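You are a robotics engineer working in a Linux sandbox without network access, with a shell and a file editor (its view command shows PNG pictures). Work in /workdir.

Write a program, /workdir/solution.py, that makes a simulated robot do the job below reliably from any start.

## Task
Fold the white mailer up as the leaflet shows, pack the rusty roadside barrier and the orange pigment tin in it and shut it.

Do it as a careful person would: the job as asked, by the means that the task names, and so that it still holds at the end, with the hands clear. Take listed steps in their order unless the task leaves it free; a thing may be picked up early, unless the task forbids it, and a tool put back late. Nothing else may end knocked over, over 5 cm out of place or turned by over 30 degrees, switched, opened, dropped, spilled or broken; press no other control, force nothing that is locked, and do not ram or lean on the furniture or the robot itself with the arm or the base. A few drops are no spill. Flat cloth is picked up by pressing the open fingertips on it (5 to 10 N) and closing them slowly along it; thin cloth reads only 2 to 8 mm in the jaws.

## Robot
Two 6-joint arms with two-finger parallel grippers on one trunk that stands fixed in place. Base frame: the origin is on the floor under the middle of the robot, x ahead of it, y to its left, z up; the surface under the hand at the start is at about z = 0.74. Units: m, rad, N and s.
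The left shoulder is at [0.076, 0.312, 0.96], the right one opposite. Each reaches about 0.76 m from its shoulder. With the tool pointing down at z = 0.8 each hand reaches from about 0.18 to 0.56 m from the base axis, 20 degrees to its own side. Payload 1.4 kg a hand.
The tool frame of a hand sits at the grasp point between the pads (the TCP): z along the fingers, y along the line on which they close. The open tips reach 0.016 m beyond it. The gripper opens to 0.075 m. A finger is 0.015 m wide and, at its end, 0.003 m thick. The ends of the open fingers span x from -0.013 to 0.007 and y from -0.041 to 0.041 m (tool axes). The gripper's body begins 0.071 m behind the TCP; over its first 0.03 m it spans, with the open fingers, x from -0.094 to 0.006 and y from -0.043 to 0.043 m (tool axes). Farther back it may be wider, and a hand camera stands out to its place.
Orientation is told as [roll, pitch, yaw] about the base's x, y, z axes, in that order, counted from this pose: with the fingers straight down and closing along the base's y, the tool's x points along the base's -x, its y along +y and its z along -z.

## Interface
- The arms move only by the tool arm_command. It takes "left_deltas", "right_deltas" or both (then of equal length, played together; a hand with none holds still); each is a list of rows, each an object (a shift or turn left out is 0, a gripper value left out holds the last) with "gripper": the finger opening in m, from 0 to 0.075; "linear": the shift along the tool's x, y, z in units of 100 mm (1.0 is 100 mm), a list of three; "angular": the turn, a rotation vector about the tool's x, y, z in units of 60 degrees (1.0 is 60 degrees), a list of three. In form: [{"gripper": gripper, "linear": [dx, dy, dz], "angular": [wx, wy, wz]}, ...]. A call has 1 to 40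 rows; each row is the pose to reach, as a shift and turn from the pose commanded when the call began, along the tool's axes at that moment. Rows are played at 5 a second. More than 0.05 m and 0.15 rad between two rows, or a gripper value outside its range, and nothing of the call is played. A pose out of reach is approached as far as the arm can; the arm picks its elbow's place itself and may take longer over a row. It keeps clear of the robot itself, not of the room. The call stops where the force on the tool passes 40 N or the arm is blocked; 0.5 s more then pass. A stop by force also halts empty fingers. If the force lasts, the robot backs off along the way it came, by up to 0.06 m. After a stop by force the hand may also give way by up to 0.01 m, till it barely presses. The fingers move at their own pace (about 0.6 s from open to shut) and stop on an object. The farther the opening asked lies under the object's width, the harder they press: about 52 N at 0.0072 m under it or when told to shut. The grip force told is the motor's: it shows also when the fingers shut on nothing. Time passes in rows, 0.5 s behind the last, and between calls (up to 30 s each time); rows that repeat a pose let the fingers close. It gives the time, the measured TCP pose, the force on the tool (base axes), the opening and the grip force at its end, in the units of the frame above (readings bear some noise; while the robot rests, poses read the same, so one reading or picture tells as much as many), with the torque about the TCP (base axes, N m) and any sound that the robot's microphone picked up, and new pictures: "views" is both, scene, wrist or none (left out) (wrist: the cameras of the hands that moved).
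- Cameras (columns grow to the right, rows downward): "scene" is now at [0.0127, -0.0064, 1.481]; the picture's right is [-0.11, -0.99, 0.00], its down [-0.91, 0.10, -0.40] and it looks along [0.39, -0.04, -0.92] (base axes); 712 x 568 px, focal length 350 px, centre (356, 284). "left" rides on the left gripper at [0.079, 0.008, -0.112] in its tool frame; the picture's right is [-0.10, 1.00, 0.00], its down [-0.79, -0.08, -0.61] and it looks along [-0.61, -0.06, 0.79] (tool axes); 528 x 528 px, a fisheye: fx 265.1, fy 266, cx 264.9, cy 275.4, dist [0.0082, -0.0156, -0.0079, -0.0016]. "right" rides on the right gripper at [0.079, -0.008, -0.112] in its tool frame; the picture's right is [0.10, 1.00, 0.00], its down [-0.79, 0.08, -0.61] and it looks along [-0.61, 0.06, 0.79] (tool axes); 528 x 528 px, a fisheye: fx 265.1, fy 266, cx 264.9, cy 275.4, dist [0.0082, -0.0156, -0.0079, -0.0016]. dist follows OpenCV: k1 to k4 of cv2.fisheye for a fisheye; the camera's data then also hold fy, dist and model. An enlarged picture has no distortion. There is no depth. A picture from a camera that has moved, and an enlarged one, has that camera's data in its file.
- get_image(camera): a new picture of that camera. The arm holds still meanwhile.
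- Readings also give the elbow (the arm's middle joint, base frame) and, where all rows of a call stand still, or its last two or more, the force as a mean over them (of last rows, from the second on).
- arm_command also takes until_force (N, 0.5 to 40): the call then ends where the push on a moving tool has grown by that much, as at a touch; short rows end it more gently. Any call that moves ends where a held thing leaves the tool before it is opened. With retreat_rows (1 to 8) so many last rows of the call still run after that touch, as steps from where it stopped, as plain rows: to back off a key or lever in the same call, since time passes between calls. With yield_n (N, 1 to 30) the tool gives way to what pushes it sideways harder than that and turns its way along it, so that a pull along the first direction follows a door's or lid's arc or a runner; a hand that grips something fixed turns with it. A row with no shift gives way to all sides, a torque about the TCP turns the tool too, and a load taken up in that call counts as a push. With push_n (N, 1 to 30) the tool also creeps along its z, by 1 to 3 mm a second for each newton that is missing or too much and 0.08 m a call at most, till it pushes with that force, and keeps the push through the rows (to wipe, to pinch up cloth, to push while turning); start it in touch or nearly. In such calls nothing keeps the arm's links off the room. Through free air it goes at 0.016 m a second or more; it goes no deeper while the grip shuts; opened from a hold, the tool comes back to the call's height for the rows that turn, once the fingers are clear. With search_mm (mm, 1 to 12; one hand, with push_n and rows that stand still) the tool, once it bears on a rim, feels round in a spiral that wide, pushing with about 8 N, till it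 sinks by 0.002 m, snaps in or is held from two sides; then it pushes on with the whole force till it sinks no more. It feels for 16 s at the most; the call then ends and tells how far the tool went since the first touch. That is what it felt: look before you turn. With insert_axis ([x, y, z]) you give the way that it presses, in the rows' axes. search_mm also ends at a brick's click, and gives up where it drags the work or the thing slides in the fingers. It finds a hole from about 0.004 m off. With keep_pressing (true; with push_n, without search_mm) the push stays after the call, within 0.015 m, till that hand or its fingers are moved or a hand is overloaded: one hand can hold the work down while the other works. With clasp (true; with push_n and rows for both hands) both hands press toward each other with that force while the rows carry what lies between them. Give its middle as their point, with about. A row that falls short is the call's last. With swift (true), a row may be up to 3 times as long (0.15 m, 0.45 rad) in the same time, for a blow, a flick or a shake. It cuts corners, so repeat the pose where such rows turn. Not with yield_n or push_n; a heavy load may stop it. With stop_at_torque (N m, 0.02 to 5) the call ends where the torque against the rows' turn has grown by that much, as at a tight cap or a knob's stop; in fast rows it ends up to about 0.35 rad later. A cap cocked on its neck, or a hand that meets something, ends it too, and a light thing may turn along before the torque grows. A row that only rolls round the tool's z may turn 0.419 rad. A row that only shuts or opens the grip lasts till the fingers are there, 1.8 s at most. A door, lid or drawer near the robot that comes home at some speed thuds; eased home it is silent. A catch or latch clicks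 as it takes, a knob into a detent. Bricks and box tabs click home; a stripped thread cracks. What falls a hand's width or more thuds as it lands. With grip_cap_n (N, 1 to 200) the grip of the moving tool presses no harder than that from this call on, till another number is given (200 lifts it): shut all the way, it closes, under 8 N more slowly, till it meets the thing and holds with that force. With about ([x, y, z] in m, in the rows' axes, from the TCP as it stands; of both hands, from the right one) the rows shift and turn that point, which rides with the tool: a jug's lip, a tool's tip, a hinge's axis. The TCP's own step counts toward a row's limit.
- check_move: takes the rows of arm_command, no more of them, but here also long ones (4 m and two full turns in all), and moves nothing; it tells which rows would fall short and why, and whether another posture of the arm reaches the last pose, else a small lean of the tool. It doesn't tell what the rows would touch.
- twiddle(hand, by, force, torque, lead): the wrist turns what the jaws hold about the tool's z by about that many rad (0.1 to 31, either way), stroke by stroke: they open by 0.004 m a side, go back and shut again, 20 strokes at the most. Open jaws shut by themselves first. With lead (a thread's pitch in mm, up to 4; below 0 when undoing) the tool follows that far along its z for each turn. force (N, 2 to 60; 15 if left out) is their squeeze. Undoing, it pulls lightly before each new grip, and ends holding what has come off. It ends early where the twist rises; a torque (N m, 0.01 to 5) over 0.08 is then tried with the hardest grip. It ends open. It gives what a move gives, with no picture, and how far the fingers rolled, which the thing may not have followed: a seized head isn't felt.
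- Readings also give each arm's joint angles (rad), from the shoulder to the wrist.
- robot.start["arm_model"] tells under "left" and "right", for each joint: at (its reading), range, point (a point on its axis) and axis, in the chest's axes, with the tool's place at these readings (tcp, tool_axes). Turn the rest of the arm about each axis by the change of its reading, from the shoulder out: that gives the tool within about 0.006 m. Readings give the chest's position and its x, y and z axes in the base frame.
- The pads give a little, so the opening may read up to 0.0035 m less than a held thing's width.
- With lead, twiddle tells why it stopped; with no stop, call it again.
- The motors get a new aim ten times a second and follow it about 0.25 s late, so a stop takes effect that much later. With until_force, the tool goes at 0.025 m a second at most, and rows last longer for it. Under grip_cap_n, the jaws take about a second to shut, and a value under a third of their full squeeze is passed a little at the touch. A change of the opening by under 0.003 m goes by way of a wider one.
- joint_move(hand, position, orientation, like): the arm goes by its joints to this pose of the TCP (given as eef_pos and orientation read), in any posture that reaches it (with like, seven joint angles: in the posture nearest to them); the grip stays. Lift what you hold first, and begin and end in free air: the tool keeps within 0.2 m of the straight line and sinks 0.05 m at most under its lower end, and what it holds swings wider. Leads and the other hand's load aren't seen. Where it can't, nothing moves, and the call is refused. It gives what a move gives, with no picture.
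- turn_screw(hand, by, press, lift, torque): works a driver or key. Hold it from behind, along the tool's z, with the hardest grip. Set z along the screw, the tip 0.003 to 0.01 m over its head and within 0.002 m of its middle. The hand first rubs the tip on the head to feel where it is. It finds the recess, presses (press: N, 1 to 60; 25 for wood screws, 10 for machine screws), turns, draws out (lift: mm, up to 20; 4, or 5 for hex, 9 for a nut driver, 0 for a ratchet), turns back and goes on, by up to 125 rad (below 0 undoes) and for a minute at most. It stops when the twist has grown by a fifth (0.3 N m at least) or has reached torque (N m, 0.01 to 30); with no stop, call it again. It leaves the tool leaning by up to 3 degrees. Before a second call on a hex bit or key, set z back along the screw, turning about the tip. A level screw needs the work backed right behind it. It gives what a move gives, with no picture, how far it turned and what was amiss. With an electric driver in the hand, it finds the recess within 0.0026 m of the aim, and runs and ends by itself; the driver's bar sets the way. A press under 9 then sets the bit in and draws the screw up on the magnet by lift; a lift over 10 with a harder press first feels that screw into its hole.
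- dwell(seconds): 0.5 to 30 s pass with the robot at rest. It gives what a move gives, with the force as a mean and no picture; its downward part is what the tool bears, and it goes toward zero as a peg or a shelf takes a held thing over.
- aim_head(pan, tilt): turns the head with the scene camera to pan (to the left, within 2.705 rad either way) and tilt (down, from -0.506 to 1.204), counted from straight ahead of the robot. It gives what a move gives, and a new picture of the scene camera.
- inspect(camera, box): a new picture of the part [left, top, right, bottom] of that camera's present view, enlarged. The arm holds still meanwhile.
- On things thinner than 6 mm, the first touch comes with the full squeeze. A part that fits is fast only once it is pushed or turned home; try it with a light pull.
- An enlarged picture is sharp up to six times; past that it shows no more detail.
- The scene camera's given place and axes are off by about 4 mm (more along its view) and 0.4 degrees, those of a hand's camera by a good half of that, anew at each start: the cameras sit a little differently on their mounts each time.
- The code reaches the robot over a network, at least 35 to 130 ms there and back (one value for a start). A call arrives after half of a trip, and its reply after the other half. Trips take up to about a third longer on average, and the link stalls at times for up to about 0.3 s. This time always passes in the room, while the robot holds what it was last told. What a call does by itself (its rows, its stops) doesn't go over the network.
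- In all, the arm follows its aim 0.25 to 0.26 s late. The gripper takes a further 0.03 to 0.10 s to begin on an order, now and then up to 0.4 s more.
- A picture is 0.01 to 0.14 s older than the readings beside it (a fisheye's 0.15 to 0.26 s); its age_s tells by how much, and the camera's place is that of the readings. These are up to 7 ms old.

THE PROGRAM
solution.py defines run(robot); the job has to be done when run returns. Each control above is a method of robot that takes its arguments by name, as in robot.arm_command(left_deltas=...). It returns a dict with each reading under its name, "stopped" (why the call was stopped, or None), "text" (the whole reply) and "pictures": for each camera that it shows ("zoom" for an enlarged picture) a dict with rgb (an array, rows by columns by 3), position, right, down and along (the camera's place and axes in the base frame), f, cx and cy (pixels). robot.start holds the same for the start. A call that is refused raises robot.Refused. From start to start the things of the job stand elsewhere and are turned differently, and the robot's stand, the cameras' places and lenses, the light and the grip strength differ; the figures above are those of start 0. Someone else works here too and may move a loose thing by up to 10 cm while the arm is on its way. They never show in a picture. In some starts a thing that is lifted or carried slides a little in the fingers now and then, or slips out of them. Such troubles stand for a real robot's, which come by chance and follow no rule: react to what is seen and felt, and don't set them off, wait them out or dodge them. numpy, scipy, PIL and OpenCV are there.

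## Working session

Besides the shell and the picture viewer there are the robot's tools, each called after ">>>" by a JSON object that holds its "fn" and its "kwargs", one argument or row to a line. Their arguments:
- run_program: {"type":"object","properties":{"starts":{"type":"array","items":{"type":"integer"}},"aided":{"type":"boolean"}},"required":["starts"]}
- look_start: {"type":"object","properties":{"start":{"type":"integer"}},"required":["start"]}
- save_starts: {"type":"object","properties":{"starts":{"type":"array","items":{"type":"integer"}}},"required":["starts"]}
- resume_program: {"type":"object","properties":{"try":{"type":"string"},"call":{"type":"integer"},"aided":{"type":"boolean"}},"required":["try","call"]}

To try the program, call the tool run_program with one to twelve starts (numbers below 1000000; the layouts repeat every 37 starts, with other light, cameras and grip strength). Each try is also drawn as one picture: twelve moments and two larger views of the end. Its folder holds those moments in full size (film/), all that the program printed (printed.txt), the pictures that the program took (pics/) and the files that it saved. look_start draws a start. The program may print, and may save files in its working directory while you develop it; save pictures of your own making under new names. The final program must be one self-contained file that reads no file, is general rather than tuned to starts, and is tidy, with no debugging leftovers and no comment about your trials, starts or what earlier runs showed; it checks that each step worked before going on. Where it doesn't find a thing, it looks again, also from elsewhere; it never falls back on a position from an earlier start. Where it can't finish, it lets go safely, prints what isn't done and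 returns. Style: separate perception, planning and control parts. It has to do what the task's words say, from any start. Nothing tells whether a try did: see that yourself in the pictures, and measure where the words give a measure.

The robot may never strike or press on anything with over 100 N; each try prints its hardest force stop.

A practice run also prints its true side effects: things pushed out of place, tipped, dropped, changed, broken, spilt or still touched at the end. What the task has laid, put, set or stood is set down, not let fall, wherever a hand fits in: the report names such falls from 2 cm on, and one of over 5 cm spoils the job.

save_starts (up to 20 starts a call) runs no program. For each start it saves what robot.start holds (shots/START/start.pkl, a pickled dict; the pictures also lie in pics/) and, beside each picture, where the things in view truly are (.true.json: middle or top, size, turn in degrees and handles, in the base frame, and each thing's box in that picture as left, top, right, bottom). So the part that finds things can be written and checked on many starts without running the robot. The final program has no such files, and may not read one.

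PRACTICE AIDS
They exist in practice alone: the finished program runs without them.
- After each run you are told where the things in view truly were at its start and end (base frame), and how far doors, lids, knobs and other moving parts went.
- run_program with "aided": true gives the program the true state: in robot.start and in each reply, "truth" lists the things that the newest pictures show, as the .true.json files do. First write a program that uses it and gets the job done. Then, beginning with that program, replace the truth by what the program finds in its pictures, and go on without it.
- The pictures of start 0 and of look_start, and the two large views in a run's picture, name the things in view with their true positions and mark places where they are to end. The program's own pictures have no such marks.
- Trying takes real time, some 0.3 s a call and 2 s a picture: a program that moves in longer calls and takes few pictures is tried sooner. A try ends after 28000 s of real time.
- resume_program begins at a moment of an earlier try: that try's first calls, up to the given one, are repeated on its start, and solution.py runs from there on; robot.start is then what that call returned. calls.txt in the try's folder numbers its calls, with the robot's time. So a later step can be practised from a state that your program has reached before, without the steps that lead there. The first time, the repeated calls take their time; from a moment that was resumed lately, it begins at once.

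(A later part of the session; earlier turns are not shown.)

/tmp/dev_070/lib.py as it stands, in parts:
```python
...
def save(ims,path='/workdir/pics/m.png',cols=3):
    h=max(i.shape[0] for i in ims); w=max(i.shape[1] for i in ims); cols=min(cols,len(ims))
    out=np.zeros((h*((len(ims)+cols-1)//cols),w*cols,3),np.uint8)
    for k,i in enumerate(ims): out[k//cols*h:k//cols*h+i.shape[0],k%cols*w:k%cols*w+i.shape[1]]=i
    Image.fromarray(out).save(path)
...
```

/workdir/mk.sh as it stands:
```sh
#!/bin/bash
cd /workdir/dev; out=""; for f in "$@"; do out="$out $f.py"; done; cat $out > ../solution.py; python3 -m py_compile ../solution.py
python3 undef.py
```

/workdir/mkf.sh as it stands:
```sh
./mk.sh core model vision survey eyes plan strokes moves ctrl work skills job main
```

>>> {"fn": "run_program", "kwargs": {
  "starts": [66,67,57,58,81,43,51],
  "aided": true
}}

```text
start 66: the program crashed; ended at 1306 s after 536 calls; force stops 0; side effects: none; picture: runs/071_start66/film.png
truly, at the start (base frame, m): white mailer middle [0.306, 0.262, 0.741], turned -101.0 degrees; rusty roadside barrier middle [0.327, -0.122, 0.752], turned 5.0 degrees; white mailer inside top [0.309, 0.261, 0.743], turned -101.0 degrees; orange pigment tin middle [0.48, -0.069, 0.749], turned 74.0 degrees; white mailer front wall middle [0.213, 0.28, 0.741], turned to 0.0 degrees (shut 90.0, open 0.0); green rag middle [0.327, -0.424, 0.761], its own corners [[0.332, -0.364, 0.742], [0.245, -0.399, 0.742], [0.402, -0.403, 0.764], [0.429, -0.412, 0.741]], 24% lying open; white mailer left outer wall middle [0.33, 0.391, 0.741], turned to 0.0 degrees (shut 90.0, open 0.0); white mailer left front ear middle [0.238, 0.4, 0.741], turned to -0.0 degrees (shut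 90.0, open 0.0); white mailer back wall middle [0.398, 0.245, 0.741], turned to -0.0 degrees (shut 90.0, open 0.0); white mailer right outer wall middle [0.281, 0.134, 0.741], turned to 0.0 degrees (shut 90.0, open 0.0); white mailer right front ear middle [0.191, 0.159, 0.741], turned to -0.0 degrees (shut 90.0, open 0.0); white mailer left wall top middle [0.337, 0.426, 0.741], turned to 0.0 degrees (shut 90.0, open 0.0); white mailer left back ear middle [0.42, 0.365, 0.741], turned to 0.0 degrees (shut 90.0, open 0.0); white mailer right wall top middle [0.274, 0.098, 0.741], turned to 0.0 degrees (shut 90.0, open 0.0); white mailer right back ear middle [0.373, 0.125, 0.741], turned to 0.0 degrees (shut 90.0, open 0.0); white mailer left inner wall middle [0.344, 0.461, 0.741], turned to 0.0 degrees (shut 90.0, open 0.0)
truly, at the end (base frame, m): white mailer middle [0.44, 0.033, 0.741], turned -96.0 degrees; rusty roadside barrier middle [0.323, -0.266, 0.752], turned -23.0 degrees; white mailer inside top [0.444, 0.033, 0.743], turned -96.0 degrees; orange pigment tin middle [0.508, -0.272, 0.749], turned -22.0 degrees; white mailer right front ear middle [0.396, -0.058, 0.773], turned to 89.6 degrees (shut 90.0, open 0.0); white mailer right wall top middle [0.43, -0.061, 0.807], turned to 76.2 degrees (shut 90.0, open 0.0); white mailer right inner wall middle [0.43, -0.057, 0.776], turned to 103.0 degrees (shut 90.0, open 0.0); white mailer right outer wall middle [0.43, -0.064, 0.774], turned to 89.7 degrees (shut 90.0, open 0.0); white mailer front wall middle [0.379, 0.04, 0.774], turned to 89.8 degrees (shut 90.0, open 0.0); white mailer right back ear middle [0.467, -0.065, 0.776], turned to 89.7 degrees (shut 90.0, open 0.0); white mailer right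 lid wing middle [0.504, -0.085, 0.866], turned to 0.3 degrees (shut 90.0, open 0.0); white mailer back wall middle [0.505, 0.026, 0.774], turned to 83.4 degrees (shut 90.0, open 0.0); white mailer lid middle [0.516, 0.025, 0.866], turned to -0.7 degrees (shut 90.0, open 0.0); white mailer left front ear middle [0.417, 0.135, 0.773], turned to 82.1 degrees (shut 90.0, open 0.0); white mailer tuck flap middle [0.528, 0.024, 0.954], turned to -0.0 degrees (shut 90.0, open 0.0); white mailer left back ear middle [0.491, 0.134, 0.775], turned to 66.6 degrees (shut 90.0, open 0.0)
truly, parts that move: white mailer front wall turns from 90 (shut) to 0 (open) degrees: 0 at the start, 0 to 162.6 on the way, 89.8 at the end; white mailer left outer wall turns from 90 (shut) to 0 (open) degrees: 0 at the start, -0.2 to 21.3 on the way, 5.5 at the end; white mailer left front ear turns from 90 (shut) to 0 (open) degrees: -0 at the start, -78.3 to 147.3 on the way, 82.1 at the end; white mailer back wall turns from 90 (shut) to 0 (open) degrees: -0 at the start, -0.2 to 87.7 on the way, 83.4 at the end; white mailer right outer wall turns from 90 (shut) to 0 (open) degrees: 0 at the start, -0.9 to 90.4 on the way, 89.7 at the end; white mailer right front ear turns from 90 (shut) to 0 (open) degrees: -0 at the start, -78.3 to 142.6 on the way, 89.6 at the end; white mailer left wall top turns from 90 (shut) to 0 (open) degrees: 0 at the start, -0.8 to 33.9 on the way, 28.9 at the end; white mailer left back ear turns from 90 (shut) to 0 (open) degrees: 0 at the start, 0 to 95.4 on the way, 66.6 at the end
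Traceback (most recent call last):
  File "solution.py", line 2799, in run
    raise SystemError("partial check: stopped on purpose after the side walls")
SystemError: partial check: stopped on purpose after the side walls

start 67: the program crashed; ended at 1339 s after 523 calls; force stops 0; side effects: order box right side is still touched; order box right inner is still touched; picture: runs/071_start67/film.png
truly, at the start (base frame, m): white mailer middle [0.418, 0.203, 0.741], turned -101.0 degrees; rusty roadside barrier middle [0.543, -0.25, 0.752], turned -156.0 degrees; white mailer inside top [0.422, 0.202, 0.743], turned -101.0 degrees; orange pigment tin middle [0.555, -0.049, 0.749], turned -62.0 degrees; green rag middle [0.427, -0.474, 0.761], its own corners [[0.432, -0.414, 0.742], [0.345, -0.449, 0.742], [0.502, -0.453, 0.764], [0.529, -0.462, 0.741]], 24% lying open; white mailer right front ear middle [0.304, 0.1, 0.741], turned to -0.0 degrees (shut 90.0, open 0.0); white mailer front wall middle [0.326, 0.22, 0.741], turned to 0.0 degrees (shut 90.0, open 0.0); white mailer right outer wall middle [0.394, 0.074, 0.741], turned to 0.0 degrees (shut 90.0, open 0.0); white mailer right wall top middle [0.387, 0.039, 0.741], turned to 0.0 degrees (shut 90.0, open 0.0); white mailer right inner wall middle [0.381, 0.004, 0.741], turned to 0.0 degrees (shut 90.0, open 0.0); white mailer left front ear middle [0.349, 0.341, 0.741], turned to -0.0 degrees (shut 90.0, open 0.0); white mailer right back ear middle [0.487, 0.066, 0.741], turned to 0.0 degrees (shut 90.0, open 0.0); white mailer back wall middle [0.511, 0.186, 0.741], turned to -0.0 degrees (shut 90.0, open 0.0); white mailer left outer wall middle [0.442, 0.332, 0.741],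 turned to 0.0 degrees (shut 90.0, open 0.0); white mailer left wall top middle [0.449, 0.367, 0.741], turned to 0.0 degrees (shut 90.0, open 0.0); orange t-shirt middle [0.672, -0.522, 0.784], its own corners (two of the hem, then the upper outer ends) [[0.578, -0.531, 0.743], [0.682, -0.503, 0.742], [0.591, -0.651, 0.752], [0.603, -0.463, 0.741]], the middle of its top edge [0.782, -0.555, 0.745], 12% lying open
truly, at the end (base frame, m): white mailer middle [0.432, 0.028, 0.741], turned -94.0 degrees; rusty roadside barrier middle [0.543, -0.25, 0.752], turned -156.0 degrees; white mailer inside top [0.436, 0.028, 0.743], turned -94.0 degrees; orange pigment tin middle [0.557, -0.333, 0.749], turned -149.0 degrees; white mailer right inner wall middle [0.425, -0.064, 0.775], turned to 93.8 degrees (shut 90.0, open 0.0); white mailer right outer wall middle [0.425, -0.07, 0.774], turned to 90.0 degrees (shut 90.0, open 0.0); white mailer right wall top middle [0.425, -0.067, 0.807], turned to 86.6 degrees (shut 90.0, open 0.0); white mailer right front ear middle [0.39, -0.064, 0.773], turned to 89.6 degrees (shut 90.0, open 0.0); white mailer right back ear middle [0.462, -0.07, 0.775], turned to 89.6 degrees (shut 90.0, open 0.0); white mailer left lid wing middle [0.516, 0.133, 0.866], turned to -1.2 degrees (shut 90.0, open 0.0); white mailer front wall middle [0.369, 0.032, 0.774], turned to 88.5 degrees (shut 90.0, open 0.0); white mailer left inner wall middle [0.445, 0.206, 0.779], turned to 42.8 degrees (shut 90.0, open 0.0); white mailer right lid wing middle [0.499, -0.088, 0.866], turned to 0.7 degrees (shut 90.0, open 0.0); white mailer back wall middle [0.496, 0.023, 0.774], turned to 84.1 degrees (shut 90.0, open 0.0); white mailer left front ear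 middle [0.404, 0.132, 0.773], turned to 75.9 degrees (shut 90.0, open 0.0); white mailer left back ear middle [0.48, 0.133, 0.775], turned to 61.9 degrees (shut 90.0, open 0.0)
truly, parts that move: white mailer right front ear turns from 90 (shut) to 0 (open) degrees: -0 at the start, -64.8 to 139.3 on the way, 89.6 at the end; white mailer front wall turns from 90 (shut) to 0 (open) degrees: 0 at the start, -0.4 to 159.7 on the way, 88.5 at the end; white mailer right outer wall turns from 90 (shut) to 0 (open) degrees: 0 at the start, -0.2 to 90.4 on the way, 90 at the end; white mailer right wall top turns from 90 (shut) to 0 (open) degrees: 0 at the start, 0 to 90.4 on the way, 86.6 at the end; white mailer right inner wall turns from 90 (shut) to 0 (open) degrees: 0 at the start, -0.2 to 129.4 on the way, 93.8 at the end; white mailer left front ear turns from 90 (shut) to 0 (open) degrees: -0 at the start, -64.8 to 140.6 on the way, 75.9 at the end; white mailer right back ear turns from 90 (shut) to 0 (open) degrees: 0 at the start, 0 to 95.6 on the way, 89.6 at the end; white mailer back wall turns from 90 (shut) to 0 (open) degrees: -0 at the start, -0.3 to 87.7 on the way, 84.1 at the end
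Traceback (most recent call last):
  File "solution.py", line 2799, in run
    raise SystemError("partial check: stopped on purpose after the side walls")
SystemError: partial check: stopped on purpose after the side walls

start 57: the program crashed; ended at 1167 s after 475 calls; force stops 0; side effects: none; picture: runs/071_start57/film.png
truly, at the start (base frame, m): white mailer middle [0.327, 0.209, 0.741], turned -76.0 degrees; rusty roadside barrier middle [0.235, -0.128, 0.752], turned 107.0 degrees; white mailer inside top [0.331, 0.21, 0.743], turned -76.0 degrees; orange pigment tin middle [0.453, -0.107, 0.749], turned -110.0 degrees; white mailer left outer wall middle [0.295, 0.336, 0.741], turned to 0.0 degrees (shut 90.0, open 0.0); white mailer back wall middle [0.418, 0.232, 0.741], turned to -0.0 degrees (shut 90.0, open 0.0); white mailer left back ear middle [0.387, 0.35, 0.741], turned to 0.0 degrees (shut 90.0, open 0.0); white mailer right inner wall middle [0.376, 0.013, 0.741], turned to 0.0 degrees (shut 90.0, open 0.0); white mailer left wall top middle [0.286, 0.371, 0.741], turned to 0.0 degrees (shut 90.0, open 0.0); white mailer front wall middle [0.236, 0.186, 0.741], turned to 0.0 degrees (shut 90.0, open 0.0); white mailer left front ear middle [0.207, 0.305, 0.741], turned to -0.0 degrees (shut 90.0, open 0.0); white mailer right wall top middle [0.368, 0.047, 0.741], turned to 0.0 degrees (shut 90.0, open 0.0); white mailer left inner wall middle [0.277, 0.405, 0.741], turned to 0.0 degrees (shut 90.0, open 0.0); white mailer right front ear middle [0.267, 0.067, 0.741], turned to -0.0 degrees (shut 90.0, open 0.0); white mailer right outer wall middle [0.359, 0.082, 0.741], turned to 0.0 degrees (shut 90.0, open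 0.0); white mailer lid middle [0.508, 0.254, 0.741], turned to -0.0 degrees (shut 90.0, open 0.0)
truly, at the end (base frame, m): white mailer middle [0.449, 0.048, 0.741], turned -97.0 degrees; rusty roadside barrier middle [0.264, -0.253, 0.752], turned 163.0 degrees; white mailer inside top [0.453, 0.048, 0.743], turned -97.0 degrees; orange pigment tin middle [0.444, -0.282, 0.749], turned -162.0 degrees; white mailer left wall top middle [0.461, 0.143, 0.807], turned to 89.1 degrees (shut 90.0, open 0.0); white mailer left inner wall middle [0.46, 0.139, 0.775], turned to 90.2 degrees (shut 90.0, open 0.0); white mailer left front ear middle [0.426, 0.147, 0.774], turned to 89.5 degrees (shut 90.0, open 0.0); white mailer left outer wall middle [0.461, 0.146, 0.774], turned to 89.5 degrees (shut 90.0, open 0.0); white mailer left back ear middle [0.498, 0.138, 0.775], turned to 89.5 degrees (shut 90.0, open 0.0); white mailer right wall top middle [0.438, -0.046, 0.807], turned to 79.2 degrees (shut 90.0, open 0.0); white mailer left lid wing middle [0.536, 0.15, 0.867], turned to -1.2 degrees (shut 90.0, open 0.0); white mailer right front ear middle [0.403, -0.042, 0.774], turned to 89.5 degrees (shut 90.0, open 0.0); white mailer front wall middle [0.387, 0.056, 0.774], turned to 87.7 degrees (shut 90.0, open 0.0); white mailer right inner wall middle [0.439, -0.043, 0.776], turned to 100.0 degrees (shut 90.0, open 0.0); white mailer right outer wall middle [0.438, -0.05, 0.774], turned to 89.6 degrees (shut 90.0, open 0.0); white mailer lid middle [0.522, 0.04, 0.866], turned to 0.6 degrees (shut 90.0, open 0.0)
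truly, parts that move: white mailer left outer wall turns from 90 (shut) to 0 (open) degrees: 0 at the start, -0.2 to 90.5 on the way, 89.5 at the end; white mailer back wall turns from 90 (shut) to 0 (open) degrees: -0 at the start, -0.1 to 89.2 on the way, 84.4 at the end; white mailer left back ear turns from 90 (shut) to 0 (open) degrees: 0 at the start, 0 to 95.7 on the way, 89.5 at the end; white mailer right inner wall turns from 90 (shut) to 0 (open) degrees: 0 at the start, -0.3 to 137.4 on the way, 100 at the end; white mailer left wall top turns from 90 (shut) to 0 (open) degrees: 0 at the start, 0 to 89.7 on the way, 89.1 at the end; white mailer front wall turns from 90 (shut) to 0 (open) degrees: 0 at the start, 0 to 156.4 on the way, 87.7 at the end; white mailer left front ear turns from 90 (shut) to 0 (open) degrees: -0 at the start, -54.2 to 146.3 on the way, 89.5 at the end; white mailer right wall top turns from 90 (shut) to 0 (open) degrees: 0 at the start, -2.1 to 91 on the way, 79.2 at the end
Traceback (most recent call last):
  File "solution.py", line 2799, in run
    raise SystemError("partial check: stopped on purpose after the side walls")
SystemError: partial check: stopped on purpose after the side walls

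start 58: the program crashed; ended at 1307 s after 550 calls; force stops 0; side effects: none; picture: runs/071_start58/film.png
truly, at the start (base frame, m): white mailer middle [0.309, 0.205, 0.741], turned -74.0 degrees; rusty roadside barrier middle [0.412, -0.117, 0.752], turned 14.0 degrees; white mailer inside top [0.312, 0.206, 0.743], turned -74.0 degrees; orange pigment tin middle [0.216, -0.033, 0.749], turned -156.0 degrees; green rag middle [0.277, -0.424, 0.761], its own corners [[0.282, -0.363, 0.742], [0.195, -0.399, 0.742], [0.352, -0.403, 0.764], [0.379, -0.412, 0.741]], 24% lying open; white mailer left back ear middle [0.363, 0.348, 0.741], turned to 0.0 degrees (shut 90.0, open 0.0); white mailer left outer wall middle [0.272, 0.33, 0.741], turned to 0.0 degrees (shut 90.0, open 0.0); white mailer left wall top middle [0.262, 0.365, 0.741], turned to 0.0 degrees (shut 90.0, open 0.0); white mailer left lid wing middle [0.457, 0.364, 0.741], turned to 0.0 degrees (shut 90.0, open 0.0); white mailer left inner wall middle [0.252, 0.399, 0.741], turned to 0.0 degrees (shut 90.0, open 0.0); white mailer back wall middle [0.399, 0.231, 0.741], turned to -0.0 degrees (shut 90.0, open 0.0); white mailer lid middle [0.488, 0.257, 0.741], turned to -0.0 degrees (shut 90.0, open 0.0); white mailer left front ear middle [0.185, 0.296, 0.741], turned to -0.0 degrees (shut 90.0, open 0.0); orange t-shirt middle [0.522, -0.472, 0.784], its own corners (two of the hem, then the upper outer ends) [[0.428, -0.48, 0.743], [0.533, -0.453, 0.742], [0.442, -0.601, 0.752], [0.453, -0.413, 0.741]], the middle of its top edge [0.633, -0.504, 0.745], 12% lying open; white mailer front wall middle [0.219, 0.178, 0.741], turned to 0.0 degrees (shut 90.0, open 0.0);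 white mailer tuck flap middle [0.573, 0.282, 0.741], turned to -0.0 degrees (shut 90.0, open 0.0)
truly, at the end (base frame, m): white mailer middle [0.52, 0.161, 0.803], turned -21.0 degrees; rusty roadside barrier middle [0.354, -0.28, 0.752], turned -5.0 degrees; white mailer inside top [0.521, 0.163, 0.799], turned -21.0 degrees; orange pigment tin middle [0.241, -0.252, 0.749], turned 178.0 degrees; green rag middle [0.277, -0.424, 0.761], its own corners [[0.282, -0.363, 0.742], [0.195, -0.399, 0.742], [0.352, -0.403, 0.764], [0.379, -0.412, 0.741]], 24% lying open; white mailer left inner wall middle [0.348, 0.252, 0.805], turned to 42.8 degrees (shut 90.0, open 0.0); orange t-shirt middle [0.522, -0.472, 0.784], its own corners (two of the hem, then the upper outer ends) [[0.428, -0.48, 0.743], [0.533, -0.453, 0.742], [0.442, -0.601, 0.752], [0.453, -0.413, 0.741]], the middle of its top edge [0.633, -0.504, 0.745], 12% lying open; white mailer left wall top middle [0.365, 0.222, 0.803], turned to 0.2 degrees (shut 90.0, open 0.0)
truly, parts that move: white mailer left back ear turns from 90 (shut) to 0 (open) degrees: 0 at the start, 0 to 98.9 on the way, 69.1 at the end; white mailer left outer wall turns from 90 (shut) to 0 (open) degrees: 0 at the start, -0.2 to 2.4 on the way, -0 at the end; white mailer left wall top turns from 90 (shut) to 0 (open) degrees: 0 at the start, -0.5 to 10.8 on the way, 0.2 at the end; white mailer left lid wing turns from 90 (shut) to 0 (open) degrees: 0 at the start, -0.2 to 0.7 on the way, -0.2 at the end; white mailer left inner wall turns from 90 (shut) to 0 (open) degrees: 0 at the start, -0.2 to 94.3 on the way, 42.8 at the end; white mailer back wall turns from 90 (shut) to 0 (open) degrees: -0 at the start, -0.4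 to 89.4 on the way, 83.6 at the end; white mailer lid turns from 90 (shut) to 0 (open) degrees: -0 at the start, -0.8 to 0.3 on the way, -0.5 at the end; white mailer left front ear turns from 90 (shut) to 0 (open) degrees: -0 at the start, -69.1 to 145 on the way, 75.3 at the end
Traceback (most recent call last):
  File "solution.py", line 2799, in run
    raise SystemError("partial check: stopped on purpose after the side walls")
SystemError: partial check: stopped on purpose after the side walls

start 81: the program crashed; ended at 1198 s after 460 calls; force stops 0; side effects: order box left back ear is still touched; order box front is still touched; picture: runs/071_start81/film.png
truly, at the start (base frame, m): white mailer middle [0.291, 0.369, 0.741], turned -86.0 degrees; rusty roadside barrier middle [0.319, -0.105, 0.752], turned -80.0 degrees; white mailer inside top [0.295, 0.37, 0.743], turned -86.0 degrees; orange pigment tin middle [0.299, 0.043, 0.749], turned -137.0 degrees; white mailer right outer wall middle [0.3, 0.239, 0.741], turned to 0.0 degrees (shut 90.0, open 0.0); white mailer back wall middle [0.385, 0.375, 0.741], turned to -0.0 degrees (shut 90.0, open 0.0); white mailer front wall middle [0.198, 0.364, 0.741], turned to 0.0 degrees (shut 90.0, open 0.0); white mailer right wall top middle [0.302, 0.203, 0.741], turned to 0.0 degrees (shut 90.0, open 0.0); white mailer right back ear middle [0.392, 0.253, 0.741], turned to 0.0 degrees (shut 90.0, open 0.0); white mailer right front ear middle [0.207, 0.241, 0.741], turned to -0.0 degrees (shut 90.0, open 0.0); white mailer right inner wall middle [0.304, 0.168, 0.741], turned to 0.0 degrees (shut 90.0, open 0.0); white mailer left outer wall middle [0.283, 0.5, 0.741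], turned to 0.0 degrees (shut 90.0, open 0.0); white mailer lid middle [0.478, 0.381, 0.741], turned to -0.0 degrees (shut 90.0, open 0.0); white mailer left back ear middle [0.376, 0.497, 0.741], turned to 0.0 degrees (shut 90.0, open 0.0); white mailer left front ear middle [0.191, 0.486, 0.741], turned to -0.0 degrees (shut 90.0, open 0.0); white mailer right lid wing middle [0.485, 0.27, 0.741], turned to 0.0 degrees (shut 90.0, open 0.0)
truly, at the end (base frame, m): white mailer middle [0.186, 0.435, 0.968], turned -36.0 degrees; rusty roadside barrier middle [0.271, -0.238, 0.752], turned 177.0 degrees; white mailer inside top [0.186, 0.438, 0.965], turned -36.0 degrees; orange pigment tin middle [0.4, -0.24, 0.749], turned 100.0 degrees; white mailer left back ear middle [0.108, 0.539, 0.984], turned to 35.5 degrees (shut 90.0, open 0.0); white mailer left front ear middle [0.148, 0.499, 1.05], turned to 81.4 degrees (shut 90.0, open 0.0); white mailer left outer wall middle [0.093, 0.504, 1.03], turned to 0.7 degrees (shut 90.0, open 0.0); white mailer left lid wing middle [0.161, 0.617, 0.966], turned to 0.2 degrees (shut 90.0, open 0.0); white mailer back wall middle [0.186, 0.483, 0.914], turned to 84.3 degrees (shut 90.0, open 0.0); white mailer left wall top middle [0.068, 0.523, 1.047], turned to 0.6 degrees (shut 90.0, open 0.0); white mailer left inner wall middle [0.064, 0.554, 1.061], turned to 44.1 degrees (shut 90.0, open 0.0); white mailer lid middle [0.24, 0.558, 0.913], turned to -0.5 degrees (shut 90.0, open 0.0); white mailer front wall middle [0.227, 0.437, 1.027], turned to 85.7 degrees (shut 90.0, open 0.0); white mailer tuck flap middle [0.292, 0.63, 0.912], turned to 0.2 degrees (shut 90.0, open 0.0); white mailer right outer wall middle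 [0.277, 0.409, 0.924], turned to 89.5 degrees (shut 90.0, open 0.0); green rag middle [0.277, -0.374, 0.761], its own corners [[0.282, -0.314, 0.742], [0.195, -0.349, 0.742], [0.352, -0.353, 0.764], [0.379, -0.362, 0.741]], 24% lying open
truly, parts that move: white mailer right outer wall turns from 90 (shut) to 0 (open) degrees: 0 at the start, -0.2 to 90.5 on the way, 89.5 at the end; white mailer back wall turns from 90 (shut) to 0 (open) degrees: -0 at the start, -0.3 to 89.1 on the way, 84.3 at the end; white mailer front wall turns from 90 (shut) to 0 (open) degrees: 0 at the start, 0 to 161.7 on the way, 85.7 at the end; white mailer right wall top turns from 90 (shut) to 0 (open) degrees: 0 at the start, -0.3 to 90.9 on the way, 89.4 at the end; white mailer right back ear turns from 90 (shut) to 0 (open) degrees: 0 at the start, 0 to 96.3 on the way, 89.5 at the end; white mailer right front ear turns from 90 (shut) to 0 (open) degrees: -0 at the start, -73.2 to 149.4 on the way, 89.5 at the end; white mailer right inner wall turns from 90 (shut) to 0 (open) degrees: 0 at the start, 0 to 138.1 on the way, 90 at the end; white mailer left outer wall turns from 90 (shut) to 0 (open) degrees: 0 at the start, -0.2 to 0.9 on the way, 0.7 at the end
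Traceback (most recent call last):
  File "solution.py", line 2799, in run
    raise SystemError("partial check: stopped on purpose after the side walls")
SystemError: partial check: stopped on purpose after the side walls

start 43: the program crashed; ended at 1201 s after 489 calls; force stops 0; side effects: none; picture: runs/071_start43/film.png
truly, at the start (base frame, m): white mailer middle [0.451, 0.191, 0.741], turned 10.0 degrees; rusty roadside barrier middle [0.282, -0.099, 0.752], turned -91.0 degrees; white mailer inside top [0.45, 0.195, 0.743], turned 10.0 degrees; orange pigment tin middle [0.309, -0.208, 0.749], turned 5.0 degrees; green rag middle [0.327, -0.474, 0.761], its own corners [[0.332, -0.413, 0.742], [0.245, -0.449, 0.742], [0.402, -0.453, 0.764], [0.429, -0.462, 0.741]], 24% lying open; white mailer left outer wall middle [0.322, 0.169, 0.741], turned to 0.0 degrees (shut 90.0, open 0.0); white mailer left back ear middle [0.314, 0.262, 0.741], turned to 0.0 degrees (shut 90.0, open 0.0); white mailer left wall top middle [0.287, 0.163, 0.741], turned to 0.0 degrees (shut 90.0, open 0.0); white mailer left inner wall middle [0.252, 0.157, 0.741], turned to 0.0 degrees (shut 90.0, open 0.0); white mailer back wall middle [0.435, 0.284, 0.741], turned to -0.0 degrees (shut 90.0, open 0.0); white mailer left front ear middle [0.346, 0.079, 0.741], turned to -0.0 degrees (shut 90.0, open 0.0); white mailer left lid wing middle [0.309, 0.357, 0.741], turned to 0.0 degrees (shut 90.0, open 0.0); white mailer front wall middle [0.467, 0.099, 0.741], turned to 0.0 degrees (shut 90.0, open 0.0); orange t-shirt middle [0.572, -0.522, 0.784], its own corners (two of the hem, then the upper outer ends) [[0.478, -0.53, 0.743], [0.583, -0.503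, 0.742], [0.492, -0.651, 0.752], [0.503, -0.463, 0.741]], the middle of its top edge [0.683, -0.554, 0.745], 12% lying open; white mailer lid middle [0.419, 0.375, 0.741], turned to -0.0 degrees (shut 90.0, open 0.0); white mailer right back ear middle [0.556, 0.303, 0.741], turned to 0.0 degrees (shut 90.0, open 0.0)
truly, at the end (base frame, m): white mailer middle [0.41, 0.236, 0.803], turned -49.0 degrees; rusty roadside barrier middle [0.305, -0.289, 0.752], turned 180.0 degrees; white mailer inside top [0.412, 0.237, 0.799], turned -49.0 degrees; orange pigment tin middle [0.443, -0.291, 0.749], turned -27.0 degrees; white mailer left inner wall middle [0.294, 0.396, 0.805], turned to 32.1 degrees (shut 90.0, open 0.0); white mailer left wall top middle [0.301, 0.361, 0.803], turned to -0.3 degrees (shut 90.0, open 0.0); green rag middle [0.327, -0.474, 0.761], its own corners [[0.332, -0.413, 0.742], [0.245, -0.449, 0.742], [0.402, -0.453, 0.764], [0.429, -0.462, 0.741]], 24% lying open; white mailer left outer wall middle [0.324, 0.334, 0.803], turned to 0.7 degrees (shut 90.0, open 0.0); white mailer left front ear middle [0.366, 0.331, 0.844], turned to 77.3 degrees (shut 90.0, open 0.0); white mailer left back ear middle [0.37, 0.339, 0.768], turned to 70.4 degrees (shut 90.0, open 0.0); white mailer left lid wing middle [0.436, 0.406, 0.742], turned to -0.0 degrees (shut 90.0, open 0.0); white mailer front wall middle [0.429, 0.252, 0.87], turned to 84.6 degrees (shut 90.0, open 0.0)
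truly, parts that move: white mailer left outer wall turns from 90 (shut) to 0 (open) degrees: 0 at the start, -0.2 to 0.9 on the way, 0.7 at the end; white mailer left back ear turns from 90 (shut) to 0 (open) degrees: 0 at the start, 0 to 95.6 on the way, 70.4 at the end; white mailer left wall top turns from 90 (shut) to 0 (open) degrees: 0 at the start, -0.3 to 3.5 on the way, -0.3 at the end; white mailer left inner wall turns from 90 (shut) to 0 (open) degrees: 0 at the start, 0 to 72.4 on the way, 32.1 at the end; white mailer back wall turns from 90 (shut) to 0 (open) degrees: -0 at the start, -0.3 to 88.3 on the way, 84.4 at the end; white mailer left front ear turns from 90 (shut) to 0 (open) degrees: -0 at the start, -75.4 to 141.4 on the way, 77.3 at the end; white mailer left lid wing turns from 90 (shut) to 0 (open) degrees: 0 at the start, 0 to 0.5 on the way, -0 at the end; white mailer front wall turns from 90 (shut) to 0 (open) degrees: 0 at the start, 0 to 162.1 on the way, 84.6 at the end
Traceback (most recent call last):
  File "solution.py", line 2799, in run
    raise SystemError("partial check: stopped on purpose after the side walls")
SystemError: partial check: stopped on purpose after the side walls

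start 51: the program crashed; ended at 1321 s after 539 calls; force stops 0; side effects: none; picture: runs/071_start51/film.png
truly, at the start (base frame, m): white mailer middle [0.328, 0.166, 0.741], turned 153.0 degrees; rusty roadside barrier middle [0.235, -0.264, 0.752], turned 66.0 degrees; white mailer inside top [0.326, 0.162, 0.743], turned 153.0 degrees; orange pigment tin middle [0.419, -0.075, 0.749], turned 154.0 degrees; green rag middle [0.277, -0.474, 0.761], its own corners [[0.282, -0.414, 0.742], [0.195, -0.449, 0.742], [0.352, -0.453, 0.764], [0.379, -0.462, 0.741]], 24% lying open; white mailer front wall middle [0.371, 0.249, 0.741], turned to 0.0 degrees (shut 90.0, open 0.0); white mailer left outer wall middle [0.444, 0.105, 0.741], turned to 0.0 degrees (shut 90.0, open 0.0); white mailer back wall middle [0.285, 0.082, 0.741], turned to -0.0 degrees (shut 90.0, open 0.0); orange t-shirt middle [0.522, -0.522, 0.784], its own corners (two of the hem, then the upper outer ends) [[0.428, -0.531, 0.743], [0.532, -0.503, 0.742], [0.441, -0.651, 0.752], [0.453, -0.463, 0.741]], the middle of its top edge [0.632, -0.555, 0.745], 12% lying open; white mailer left front ear middle [0.479, 0.192, 0.741], turned to -0.0 degrees (shut 90.0, open 0.0); white mailer left wall top middle [0.476, 0.089, 0.741], turned to 0.0 degrees (shut 90.0, open 0.0); white mailer left back ear middle [0.394, 0.027, 0.741], turned to 0.0 degrees (shut 90.0, open 0.0); white mailer right outer wall middle [0.212, 0.226, 0.741], turned to -0.0 degrees (shut 90.0, open 0.0); white mailer right front ear middle [0.262, 0.304, 0.741], turned to -0.0 degrees (shut 90.0, open 0.0); white mailer left inner wall middle [0.507, 0.073, 0.741], turned to 0.0 degrees (shut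 90.0, open 0.0); white mailer right back ear middle [0.177, 0.14, 0.741], turned to 0.0 degrees (shut 90.0, open 0.0)
truly, at the end (base frame, m): white mailer middle [0.42, 0.138, 0.784], turned -82.0 degrees; rusty roadside barrier middle [0.277, -0.291, 0.752], turned -43.0 degrees; white mailer inside top [0.424, 0.139, 0.783], turned -82.0 degrees; orange pigment tin middle [0.46, -0.289, 0.749], turned 123.0 degrees; green rag middle [0.277, -0.474, 0.761], its own corners [[0.282, -0.414, 0.742], [0.195, -0.449, 0.742], [0.352, -0.453, 0.764], [0.379, -0.462, 0.741]], 24% lying open; white mailer left inner wall middle [0.405, 0.334, 0.799], turned to 32.7 degrees (shut 90.0, open 0.0); white mailer left wall top middle [0.397, 0.303, 0.786], turned to 0.3 degrees (shut 90.0, open 0.0); orange t-shirt middle [0.522, -0.522, 0.784], its own corners (two of the hem, then the upper outer ends) [[0.428, -0.531, 0.743], [0.532, -0.503, 0.742], [0.441, -0.651, 0.752], [0.453, -0.463, 0.741]], the middle of its top edge [0.632, -0.555, 0.745], 12% lying open; white mailer left outer wall middle [0.402, 0.268, 0.785], turned to 0.8 degrees (shut 90.0, open 0.0); white mailer left front ear middle [0.403, 0.235, 0.835], turned to 81.4 degrees (shut 90.0, open 0.0)
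truly, parts that move: white mailer front wall turns from 90 (shut) to 0 (open) degrees: 0 at the start, 0 to 142 on the way, 84.2 at the end; white mailer left outer wall turns from 90 (shut) to 0 (open) degrees: 0 at the start, -0.2 to 0.9 on the way, 0.8 at the end; white mailer back wall turns from 90 (shut) to 0 (open) degrees: -0 at the start, -0.2 to 86.4 on the way, 83.9 at the end; white mailer left front ear turns from 90 (shut) to 0 (open) degrees: -0 at the start, -11.8 to 131.9 on the way, 81.4 at the end; white mailer left wall top turns from 90 (shut) to 0 (open) degrees: 0 at the start, -0.1 to 3.7 on the way, 0.3 at the end; white mailer left back ear turns from 90 (shut) to 0 (open) degrees: 0 at the start, 0 to 98 on the way, 75.1 at the end; white mailer right outer wall turns from 90 (shut) to 0 (open) degrees: -0 at the start, -0.1 to 90.5 on the way, 89.5 at the end; white mailer right front ear turns from 90 (shut) to 0 (open) degrees: -0 at the start, -11.8 to 131.8 on the way, 89.5 at the end
Traceback (most recent call last):
  File "solution.py", line 2799, in run
    raise SystemError("partial check: stopped on purpose after the side walls")
SystemError: partial check: stopped on purpose after the side walls
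```

```bash
cd /workdir; ./mkf.sh; cmp solution.py /tmp/final_071.py; for s in 66 67 57 58 81 43 51; do echo "=== $s"; awk '/roll:leave/{f=1} f' runs/071_start$s/log.txt | grep -E "look|ASTRAY|^==|^>>|Stuck|Assert|Looking|plan\(|let_go|roll:leave" | sed -e 's/L[fb]e=[0-9-]* //g' -e 's/R[fb]e=[0-9-]* //g' -e 's/front=[0-9]* //' -e 's/Linner=[0-9]* //' | cut -c1-150 | head -17; echo ...; grep -E "^== (right|left)|Stuck|Assert" runs/071_start$s/log.txt | cut -c1-80 | tail -3; done
```

```text
=== 66
  [424] roll:leave R tip[89, 24, 26] err[-6, 8, 7] w=28.4 F[0, 1, 5] | Rinner=88 @413,92,-81
  [425] roll:leave R tip[95, 6, 34] err[0, -10, -15] w=28.3 F[-4, 5, -5] |  @413,92,-82
  [426] roll:leave R tip[97, 3, 76] err[2, -12, -19] w=28.3 F[2, -1, -4] |  @413,92,-82
  [428] look 253/367 back=87 Rwall=90 Rtop=90 Rinner=90 @414,90,-81 | true:  413,92,-82
  [428] look 265/418 back=88 Rwall=33 Rtop=8 Rinner=53 @414,91,-81 | true: Rwall=90 Rtop=91 Rinner=88 413,92,-82
  [428] look 248/357 back=88 Rwall=67 Rtop=28 Rinner=47 @414,91,-81 | true: Rwall=90 Rtop=91 Rinner=88 413,92,-82
  [429] let_go: L tip[-176, 86, 91] err[1, 0, 1] w=32.0 F[0, -1, 0] | Lwing=-2 Rtop=87 Rinner=92 @428,120,-91 z20 tilt18
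  [431] look 70/642 back=17 Lwall=-4 Rwall=27 Rtop=28 Rinner=34 @407,181,-84 | true: Lwall=1 Rwall=90 Rtop=87 Rinner=92 428,120,-91 z20 tilt18
Looking again, as the mailer doesn't look as expected.
  !! ASTRAY lution.py", line 2035, in look Astray("the mailer doesn't look as expected")
  [441] look 105/429 back=31 Lwall=-5 Rwall=27 Rtop=28 Rinner=35 @411,140,-103 | true: Linner=42 425,119,-94
  [442] look 142/407 back=42 Lwall=-5 Rwall=77 Rtop=33 Rinner=56 @428,133,-94 | true: Linner=42 425,119,-94
  [443] look 305/365 back=86 lid=-4 Rwall=90 Rtop=90 Rinner=90 @426,118,-94 | true:  425,119,-94
  [444] look 61/412 floor=34 back=32 Rwall=67 Rtop=28 Rinner=48 @377,145,-94 | true:  425,119,-94
  [445] look 61/430 floor=26 back=30 lid=-4 Lwall=4 Rwall=56 Rtop=28 Rinner=91 @371,164,-108 | true:  425,119,-94
  [446] look 59/421 floor=33 back=32 Rwall=60 Rtop=28 Rinner=75 @350,190,-117 | true:  425,119,-94
  [447] look 109/430 floor=20 back=34 Lwall=-5 Rwall=64 Rtop=28 Rinner=48 @402,147,-94 | true:  425,119,-94
...
== right call 455 t=1120 real=2298 cpu=198
  !! ASTRAY ion.py", line 2385, in achieve Stuck("the left wall doesn't come up"
AssertionError: time up
=== 67
  [469] roll:leave R tip[91, 15, 19] err[-4, 0, 1] w=28.0 F[-2, 3, 0] |  @402,91,-85
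  [470] roll:leave R tip[97, 9, 42] err[2, -5, -7] w=28.0 F[-2, 2, -5] |  @402,91,-85
  [471] roll:leave R tip[96, 10, 87] err[1, -4, -7] w=28.0 F[0, -1, -1] |  @402,91,-85
  [473] look 250/329 back=87 Rwall=90 Rtop=90 Rinner=90 @404,93,-84 | true:  402,91,-85
  [473] look 245/362 back=88 Rwall=66 Rtop=8 Rinner=58 @404,93,-84 | true: Rwall=90 Rtop=90 Rinner=90 402,91,-85
  [473] look 259/380 back=87 Rwall=45 Rtop=28 Rinner=100 @404,93,-84 | true: Rwall=90 Rtop=90 Rinner=90 402,91,-85
  [474] let_go: L tip[-85, 110, 165] err[11, 31, 68] w=31.8 F[-1, -6, -3] | lid=-2 @506,55,-64 z5 tilt4
  [476] look 105/666 back=48 Rwall=55 Rtop=28 Rinner=34 @422,101,-90 | true: Rwall=90 Rtop=89 Rinner=90 506,55,-64 z4 tilt4
Looking again, as the mailer doesn't look as expected.
  !! ASTRAY lution.py", line 2035, in look Astray("the mailer doesn't look as expected")
  [485] look 157/451 back=14 Rwall=36 Rtop=30 Rinner=78 @504,75,-65 | true:  509,56,-66
  [486] look 50/400 back=27 Rwall=46 Rtop=28 Rinner=119 @424,179,-131 | true:  509,56,-66
  [487] look 290/376 back=86 Rwall=90 Rtop=90 Rinner=90 @512,59,-65 | true:  509,56,-66
  [488] look 40/355 back=87 Rwall=90 Rtop=90 Rinner=90 @427,93,-101 | true:  509,56,-66
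  [489] look 28/387 back=87 Rwall=90 Rtop=90 Rinner=90 @513,67,-131 | true:  509,56,-66
  [490] look 65/428 floor=29 back=30 Rwall=47 Rtop=28 Rinner=100 @464,51,-64 | true:  509,56,-66
  [491] look 45/401 floor=29 back=36 Lwall=-6 Rwall=50 Rtop=28 Rinner=100 @467,96,-80 | true:  509,56,-66
...
== right call 502 t=1276 real=2618 cpu=298
AssertionError: time up
=== 57
  [387] roll:leave R tip[89, 20, 22] err[-6, 4, 4] w=28.1 F[-1, 2, -2] | Rinner=89 @398,96,-80
  [388] roll:leave R tip[94, 13, 46] err[-1, -2, -3] w=28.1 F[-1, 1, -2] |  @398,96,-80
  [389] roll:leave R tip[95, 14, 91] err[0, -1, -3] w=28.1 F[1, -1, -3] |  @398,96,-80
  [391] look 217/289 back=87 Rwall=90 Rtop=90 Rinner=90 @409,90,-80 | true:  398,96,-80
  [391] look 245/399 back=89 Rwall=30 Rtop=8 Rinner=53 @409,90,-80 | true: Rwall=90 Rtop=91 Rinner=89 398,96,-80
  [391] look 242/397 back=89 Rwall=15 Rtop=28 Rinner=54 @409,91,-80 | true: Rwall=90 Rtop=91 Rinner=89 398,96,-80
  [392] let_go: L tip[-191, 60, 136] err[16, 28, 30] w=32.3 F[0, -7, -1] | lid=-2 Lwing=-2 Rtop=81 Rinner=98 @405,126,-69 z10 tilt9
  [394] look 97/720 back=27 Rwall=21 Rtop=8 Rinner=75 @376,177,-62 | true: Linner=42 Rwall=90 Rtop=81 Rinner=98 405,126,-69 z10 tilt9
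Looking again, as the mailer doesn't look as expected.
  !! ASTRAY lution.py", line 2035, in look Astray("the mailer doesn't look as expected")
  [403] look 153/467 back=11 Rwall=56 Rtop=8 Rinner=40 @406,165,-74 | true: Linner=42 409,134,-73
  [404] look 322/375 back=86 lid=-4 Lwing=-4 Rwall=90 Rtop=90 Rinner=90 @418,129,-74 | true:  409,134,-73
  [405] look 79/434 floor=33 back=32 Lwall=-4 Rwall=29 Rtop=8 Rinner=74 @372,109,-73 | true: Lwall=1 409,134,-73
  [406] look 57/481 floor=33 back=37 Rwall=22 Rtop=8 Rinner=47 @316,231,-115 | true: Lwall=1 409,134,-73
  [407] look 70/449 floor=31 back=31 Rwall=33 Rtop=8 Rinner=35 @450,127,-61 | true: Linner=42 409,134,-73
  [408] look 60/462 floor=11 back=25 lid=-6 Rwall=37 Rtop=8 Rinner=52 @396,176,-78 | true:  409,134,-73
  [409] look 60/481 floor=28 back=35 lid=-4 Rwall=29 Rtop=8 Rinner=43 @311,223,-114 | true: Lwall=1 409,134,-73
...
== right call 415 t=1024 real=2034 cpu=224
== left call 475 t=1167 real=2414 cpu=256
=== 58
  [471] roll:leave R tip[92, 20, 21] err[-2, 4, 4] w=27.9 F[0, 0, 0] |  @403,86,-81
  [472] roll:leave R tip[94, 14, 49] err[-1, -1, 0] w=27.9 F[-3, 4, -3] |  @403,86,-81
  [473] roll:leave R tip[94, 15, 94] err[-1, 0, 0] w=27.9 F[2, -4, -1] |  @403,86,-81
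  [475] look 222/299 back=87 Rwall=89 Rtop=90 Rinner=90 @412,86,-81 | true:  403,86,-81
  [475] look 220/365 back=88 Rwall=40 Rtop=8 Rinner=46 @412,86,-81 | true: Rwall=90 Rtop=90 Rinner=89 403,86,-81
  [475] look 202/338 back=88 Rwall=44 Rtop=28 Rinner=51 @413,86,-81 | true: Rwall=90 Rtop=90 Rinner=89 403,86,-81
  [476] let_go: L tip[-190, 79, 136] err[12, 30, 41] w=32.0 F[1, -2, -3] | back=84 Rtop=83 Rinner=96 @520,161,-21 z62 tilt83
  [478] look 85/684 back=50 Rwall=42 Rtop=8 Rinner=40 @408,162,-65 | true: back=84 Rtop=83 Rinner=96 520,161,-21 z62 tilt83
Looking again, as the mailer doesn't look as expected.
  !! ASTRAY lution.py", line 2035, in look Astray("the mailer doesn't look as expected")
  [487] look 76/458 back=13 Rwall=30 Rtop=8 Rinner=51 @386,230,-75 | true: Linner=43 520,161,-21 z62 tilt83
  [488] look 103/433 back=10 Rwall=65 Rtop=8 Rinner=26 @459,308,-111 | true:  520,161,-21 z62 tilt83
  [489] look 52/371 back=87 Rwall=90 Rtop=90 Rinner=90 @400,212,-62 | true: Linner=43 520,161,-21 z62 tilt83
  [490] look 30/394 back=87 lid=5 Rwall=90 Rtop=90 Rinner=90 @432,246,-84 | true:  520,161,-21 z62 tilt83
  [491] look 72/375 back=87 Lwall=-4 Rwall=90 Rtop=90 Rinner=90 @562,228,-22 | true:  520,161,-21 z62 tilt83
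  [492] look 89/468 floor=30 back=28 Rwall=40 Rtop=8 Rinner=71 @508,201,-21 | true:  520,161,-21 z62 tilt83
  [493] look 61/418 floor=32 back=32 Rwall=42 Rtop=8 Rinner=41 Rwing=4 @408,244,-79 | true:  520,161,-21 z62 tilt83
...
AssertionError: time up
=== 81
  [379] roll:leave R tip[93, 18, 20] err[-1, 2, 2] w=28.1 F[-2, 2, -2] |  @403,81,-81
  [380] roll:leave R tip[95, 19, 51] err[0, 3, 1] w=28.1 F[0, -1, -2] |  @403,81,-81
  [381] roll:leave R tip[96, 19, 96] err[1, 3, 1] w=28.1 F[0, 1, -1] |  @403,81,-81
  [383] look 213/309 back=87 Rwall=91 Rtop=90 Rinner=90 @409,89,-81 | true:  403,81,-81
  [383] look 227/390 back=90 Rwall=-4 Rtop=8 Rinner=64 @410,90,-81 | true: Rwall=90 Rtop=91 Rinner=89 403,81,-81
  [383] look 204/335 back=90 Rwall=51 Rtop=28 Rinner=79 @409,90,-81 | true: Rwall=90 Rtop=91 Rinner=89 403,81,-81
  [385] let_go: L tip[-283, 24, 99] err[0, 0, -4] w=32.0 F[0, 0, -2] | back=84 @395,276,-53 z86 tilt77
  [387] look 72/683 back=32 Rwall=37 Rtop=28 Rinner=82 @357,252,-69 | true: back=84 Rtop=90 Rinner=89 395,271,-52 z88 tilt80
Looking again, as the mailer doesn't look as expected.
  !! ASTRAY lution.py", line 2035, in look Astray("the mailer doesn't look as expected")
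  [398] look 82/381 back=38 Rwall=56 Rtop=30 Rinner=45 @610,-197,9 | true: front=86 back=84 Lwall=1 Linner=44 Rtop=90 Rinner=89 191,438,-34 z226 tilt8
  [399] look 88/417 back=48 flap=-7 Rwall=50 Rtop=8 Rinner=29 @680,-116,37 | true: front=86 back=84 flap=0 Linner=44 Rtop=90 Rinner=89 191,438,-34 z22
  [400] look 83/407 back=39 flap=-5 Rwall=63 Rtop=30 Rinner=65 Rwing=4 @662,-149,24 | true: front=86 back=84 flap=0 Linner=44 Rtop=90 Rinner=89 190,43
  [401] look 70/226 back=87 flap=-5 Rwall=90 Rtop=90 Rinner=90 @590,52,88 | true: flap=0 190,437,-35 z226 tilt84
  [402] look 108/256 back=87 Lwall=-7 Rwall=90 Rtop=90 Rinner=90 Rwing=6 @626,95,-173 | true: Lwall=1 190,437,-35 z226 tilt84
  [403] look 39/329 back=87 Rwall=90 Rtop=90 Rinner=90 @635,76,56 | true: flap=0 190,437,-35 z226 tilt84
  [404] look 76/482 floor=26 back=30 Rwall=52 Rtop=28 Rinner=76 @582,-85,-23 | true: back=84 Rtop=90 Rinner=89 190,437,-35 z226 tilt84
...
    raise Stuck("the mailer isn't to be seen")
sol.Stuck: the mailer isn't to be seen
=== 43
  [383] roll:leave R tip[94, 19, 21] err[-1, 3, 3] w=27.9 F[0, 0, 0] |  @409,87,-81
  [384] roll:leave R tip[97, 17, 50] err[2, 1, 0] w=28.2 F[0, -1, -1] |  @409,87,-81
  [385] roll:leave R tip[98, 16, 94] err[3, 1, -1] w=28.2 F[-1, 2, 2] |  @409,87,-81
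  [387] look 213/295 back=87 Rwall=90 Rtop=90 Rinner=90 @414,88,-81 | true:  409,87,-81
  [387] look 218/335 back=88 Rwall=64 Rtop=8 Rinner=63 @414,89,-81 | true: Rwall=90 Rtop=92 Rinner=88 409,87,-81
  [387] look 236/358 back=88 Rwall=39 Rtop=28 Rinner=89 @414,89,-81 | true: Rwall=90 Rtop=92 409,87,-81
  [388] let_go: L tip[-224, 59, 91] err[1, 1, 0] w=32.0 F[0, 1, -2] | back=84 @435,217,-54 z79 tilt80
  [390] look 76/695 back=29 Rwall=46 Rtop=28 Rinner=75 @400,202,-70 | true: front=85 back=84 Rtop=90 Rinner=89 435,217,-54 z79 tilt80
Looking again, as the mailer doesn't look as expected.
  !! ASTRAY lution.py", line 2035, in look Astray("the mailer doesn't look as expected")
  [399] look 101/450 back=23 Rtop=29 Rinner=55 @271,311,-90 | true: front=85 410,236,-49 z62 tilt84
  [400] look 44/390 back=87 lid=6 Lwing=4 Rwall=90 Rtop=90 Rinner=90 @367,257,-66 | true: Lwing=-0 410,236,-49 z62 tilt84
  [401] look 35/361 back=87 Rwall=90 Rtop=90 Rinner=90 @337,250,-74 | true: 410,236,-49 z62 tilt84
  [402] look 34/357 back=87 Rwall=90 Rtop=90 Rinner=90 @380,253,-122 | true: 410,236,-49 z62 tilt84
  [403] look 59/434 floor=33 back=35 Rwall=38 Rtop=28 Rinner=88 @397,248,-55 | true: 410,236,-49 z62 tilt84
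  [404] look 56/408 floor=40 back=37 lid=4 Rwall=40 Rtop=28 Rinner=90 @442,193,-30 | true: 410,236,-49 z62 tilt84
  [405] look 113/465 floor=30 back=29 Rwall=11 Rtop=28 Rinner=24 @329,347,-100 | true: Lwall=1 410,236,-49 z62 tilt84
...
    raise Stuck("the mailer isn't to be seen")
sol.Stuck: the mailer isn't to be seen
=== 51
  [452] roll:leave R tip[96, 17, 19] err[1, 1, 1] w=27.9 F[-1, -2, -1] | Rinner=89 @405,84,-80
  [453] roll:leave R tip[96, 15, 51] err[1, 0, 2] w=28.1 F[0, 0, -2] |  @405,84,-80
  [454] roll:leave R tip[96, 16, 96] err[1, 0, 2] w=28.1 F[0, 0, -1] |  @405,84,-80
  [456] look 240/338 back=87 Rwall=90 Rtop=90 Rinner=90 @412,86,-80 | true:  405,84,-80
  [456] look 232/360 back=87 Rwall=54 Rtop=8 Rinner=92 @413,86,-80 | true: Rwall=90 Rtop=90 405,84,-80
  [456] look 231/360 back=87 Rwall=54 Rtop=28 Rinner=65 @413,87,-80 | true: Rwall=90 Rtop=90 Rinner=89 405,84,-80
  [457] let_go: L tip[-164, 89, 89] err[1, 1, 2] w=32.2 F[-1, -2, -3] | Rtop=87 Rinner=93 @420,138,-82 z43 tilt44
  [459] look 106/598 back=27 Lwall=-9 Rwall=37 Rtop=8 Rinner=57 @434,146,-76 | true: Lwall=1 Rwall=90 Rtop=87 Rinner=93 420,138,-82 z43 tilt44
Looking again, as the mailer doesn't look as expected.
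  !! ASTRAY lution.py", line 2035, in look Astray("the mailer doesn't look as expected")
  [465] look 228/467 back=40 Rwall=41 Rtop=8 Rinner=91 @409,141,-82 | true: Linner=33 420,138,-82 z43 tilt44
  [466] look 94/421 back=16 Lwall=-4 Rwall=66 Rtop=8 Rinner=23 @456,169,-81 | true: Lwall=1 Linner=33 420,138,-82 z43 tilt44
  [467] look 112/390 back=86 lid=-11 Rwall=90 Rtop=90 Rinner=90 @454,145,-82 | true:  420,138,-82 z43 tilt44
  [468] look 102/359 back=87 lid=-5 Rwall=90 Rtop=90 Rinner=90 @434,163,-91 | true: Lwall=1 420,138,-82 z43 tilt44
  [469] look 63/394 back=87 Rwall=90 Rtop=90 Rinner=90 @437,155,-98 | true:  420,138,-82 z43 tilt44
  [470] look 113/408 floor=31 back=40 lid=5 Lwing=-5 Rwall=41 Rtop=8 Rinner=33 @437,170,-82 | true:  420,138,-82 z43 tilt44
  [471] look 61/478 floor=30 back=32 Lwall=-7 Rwall=59 Rtop=8 Rinner=79 @536,45,-30 | true: Lwall=1 420,138,-82 z43 tilt44
...
AssertionError: time up
```

```bash
cd /workdir; python3 - <<'E'
from PIL import Image
import glob
out=Image.new('RGB',(1920,1140))
for k,s in enumerate(range(26,37)):
    f=sorted(glob.glob(f'runs/070_start{s}/pics/*_zoom.png'))[-1]
    out.paste(Image.open(f).convert('RGB').resize((480,380)),(k%4*480,k//4*380))
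out.save('pics/ends070.png')
E
```

```text
(no output)
```

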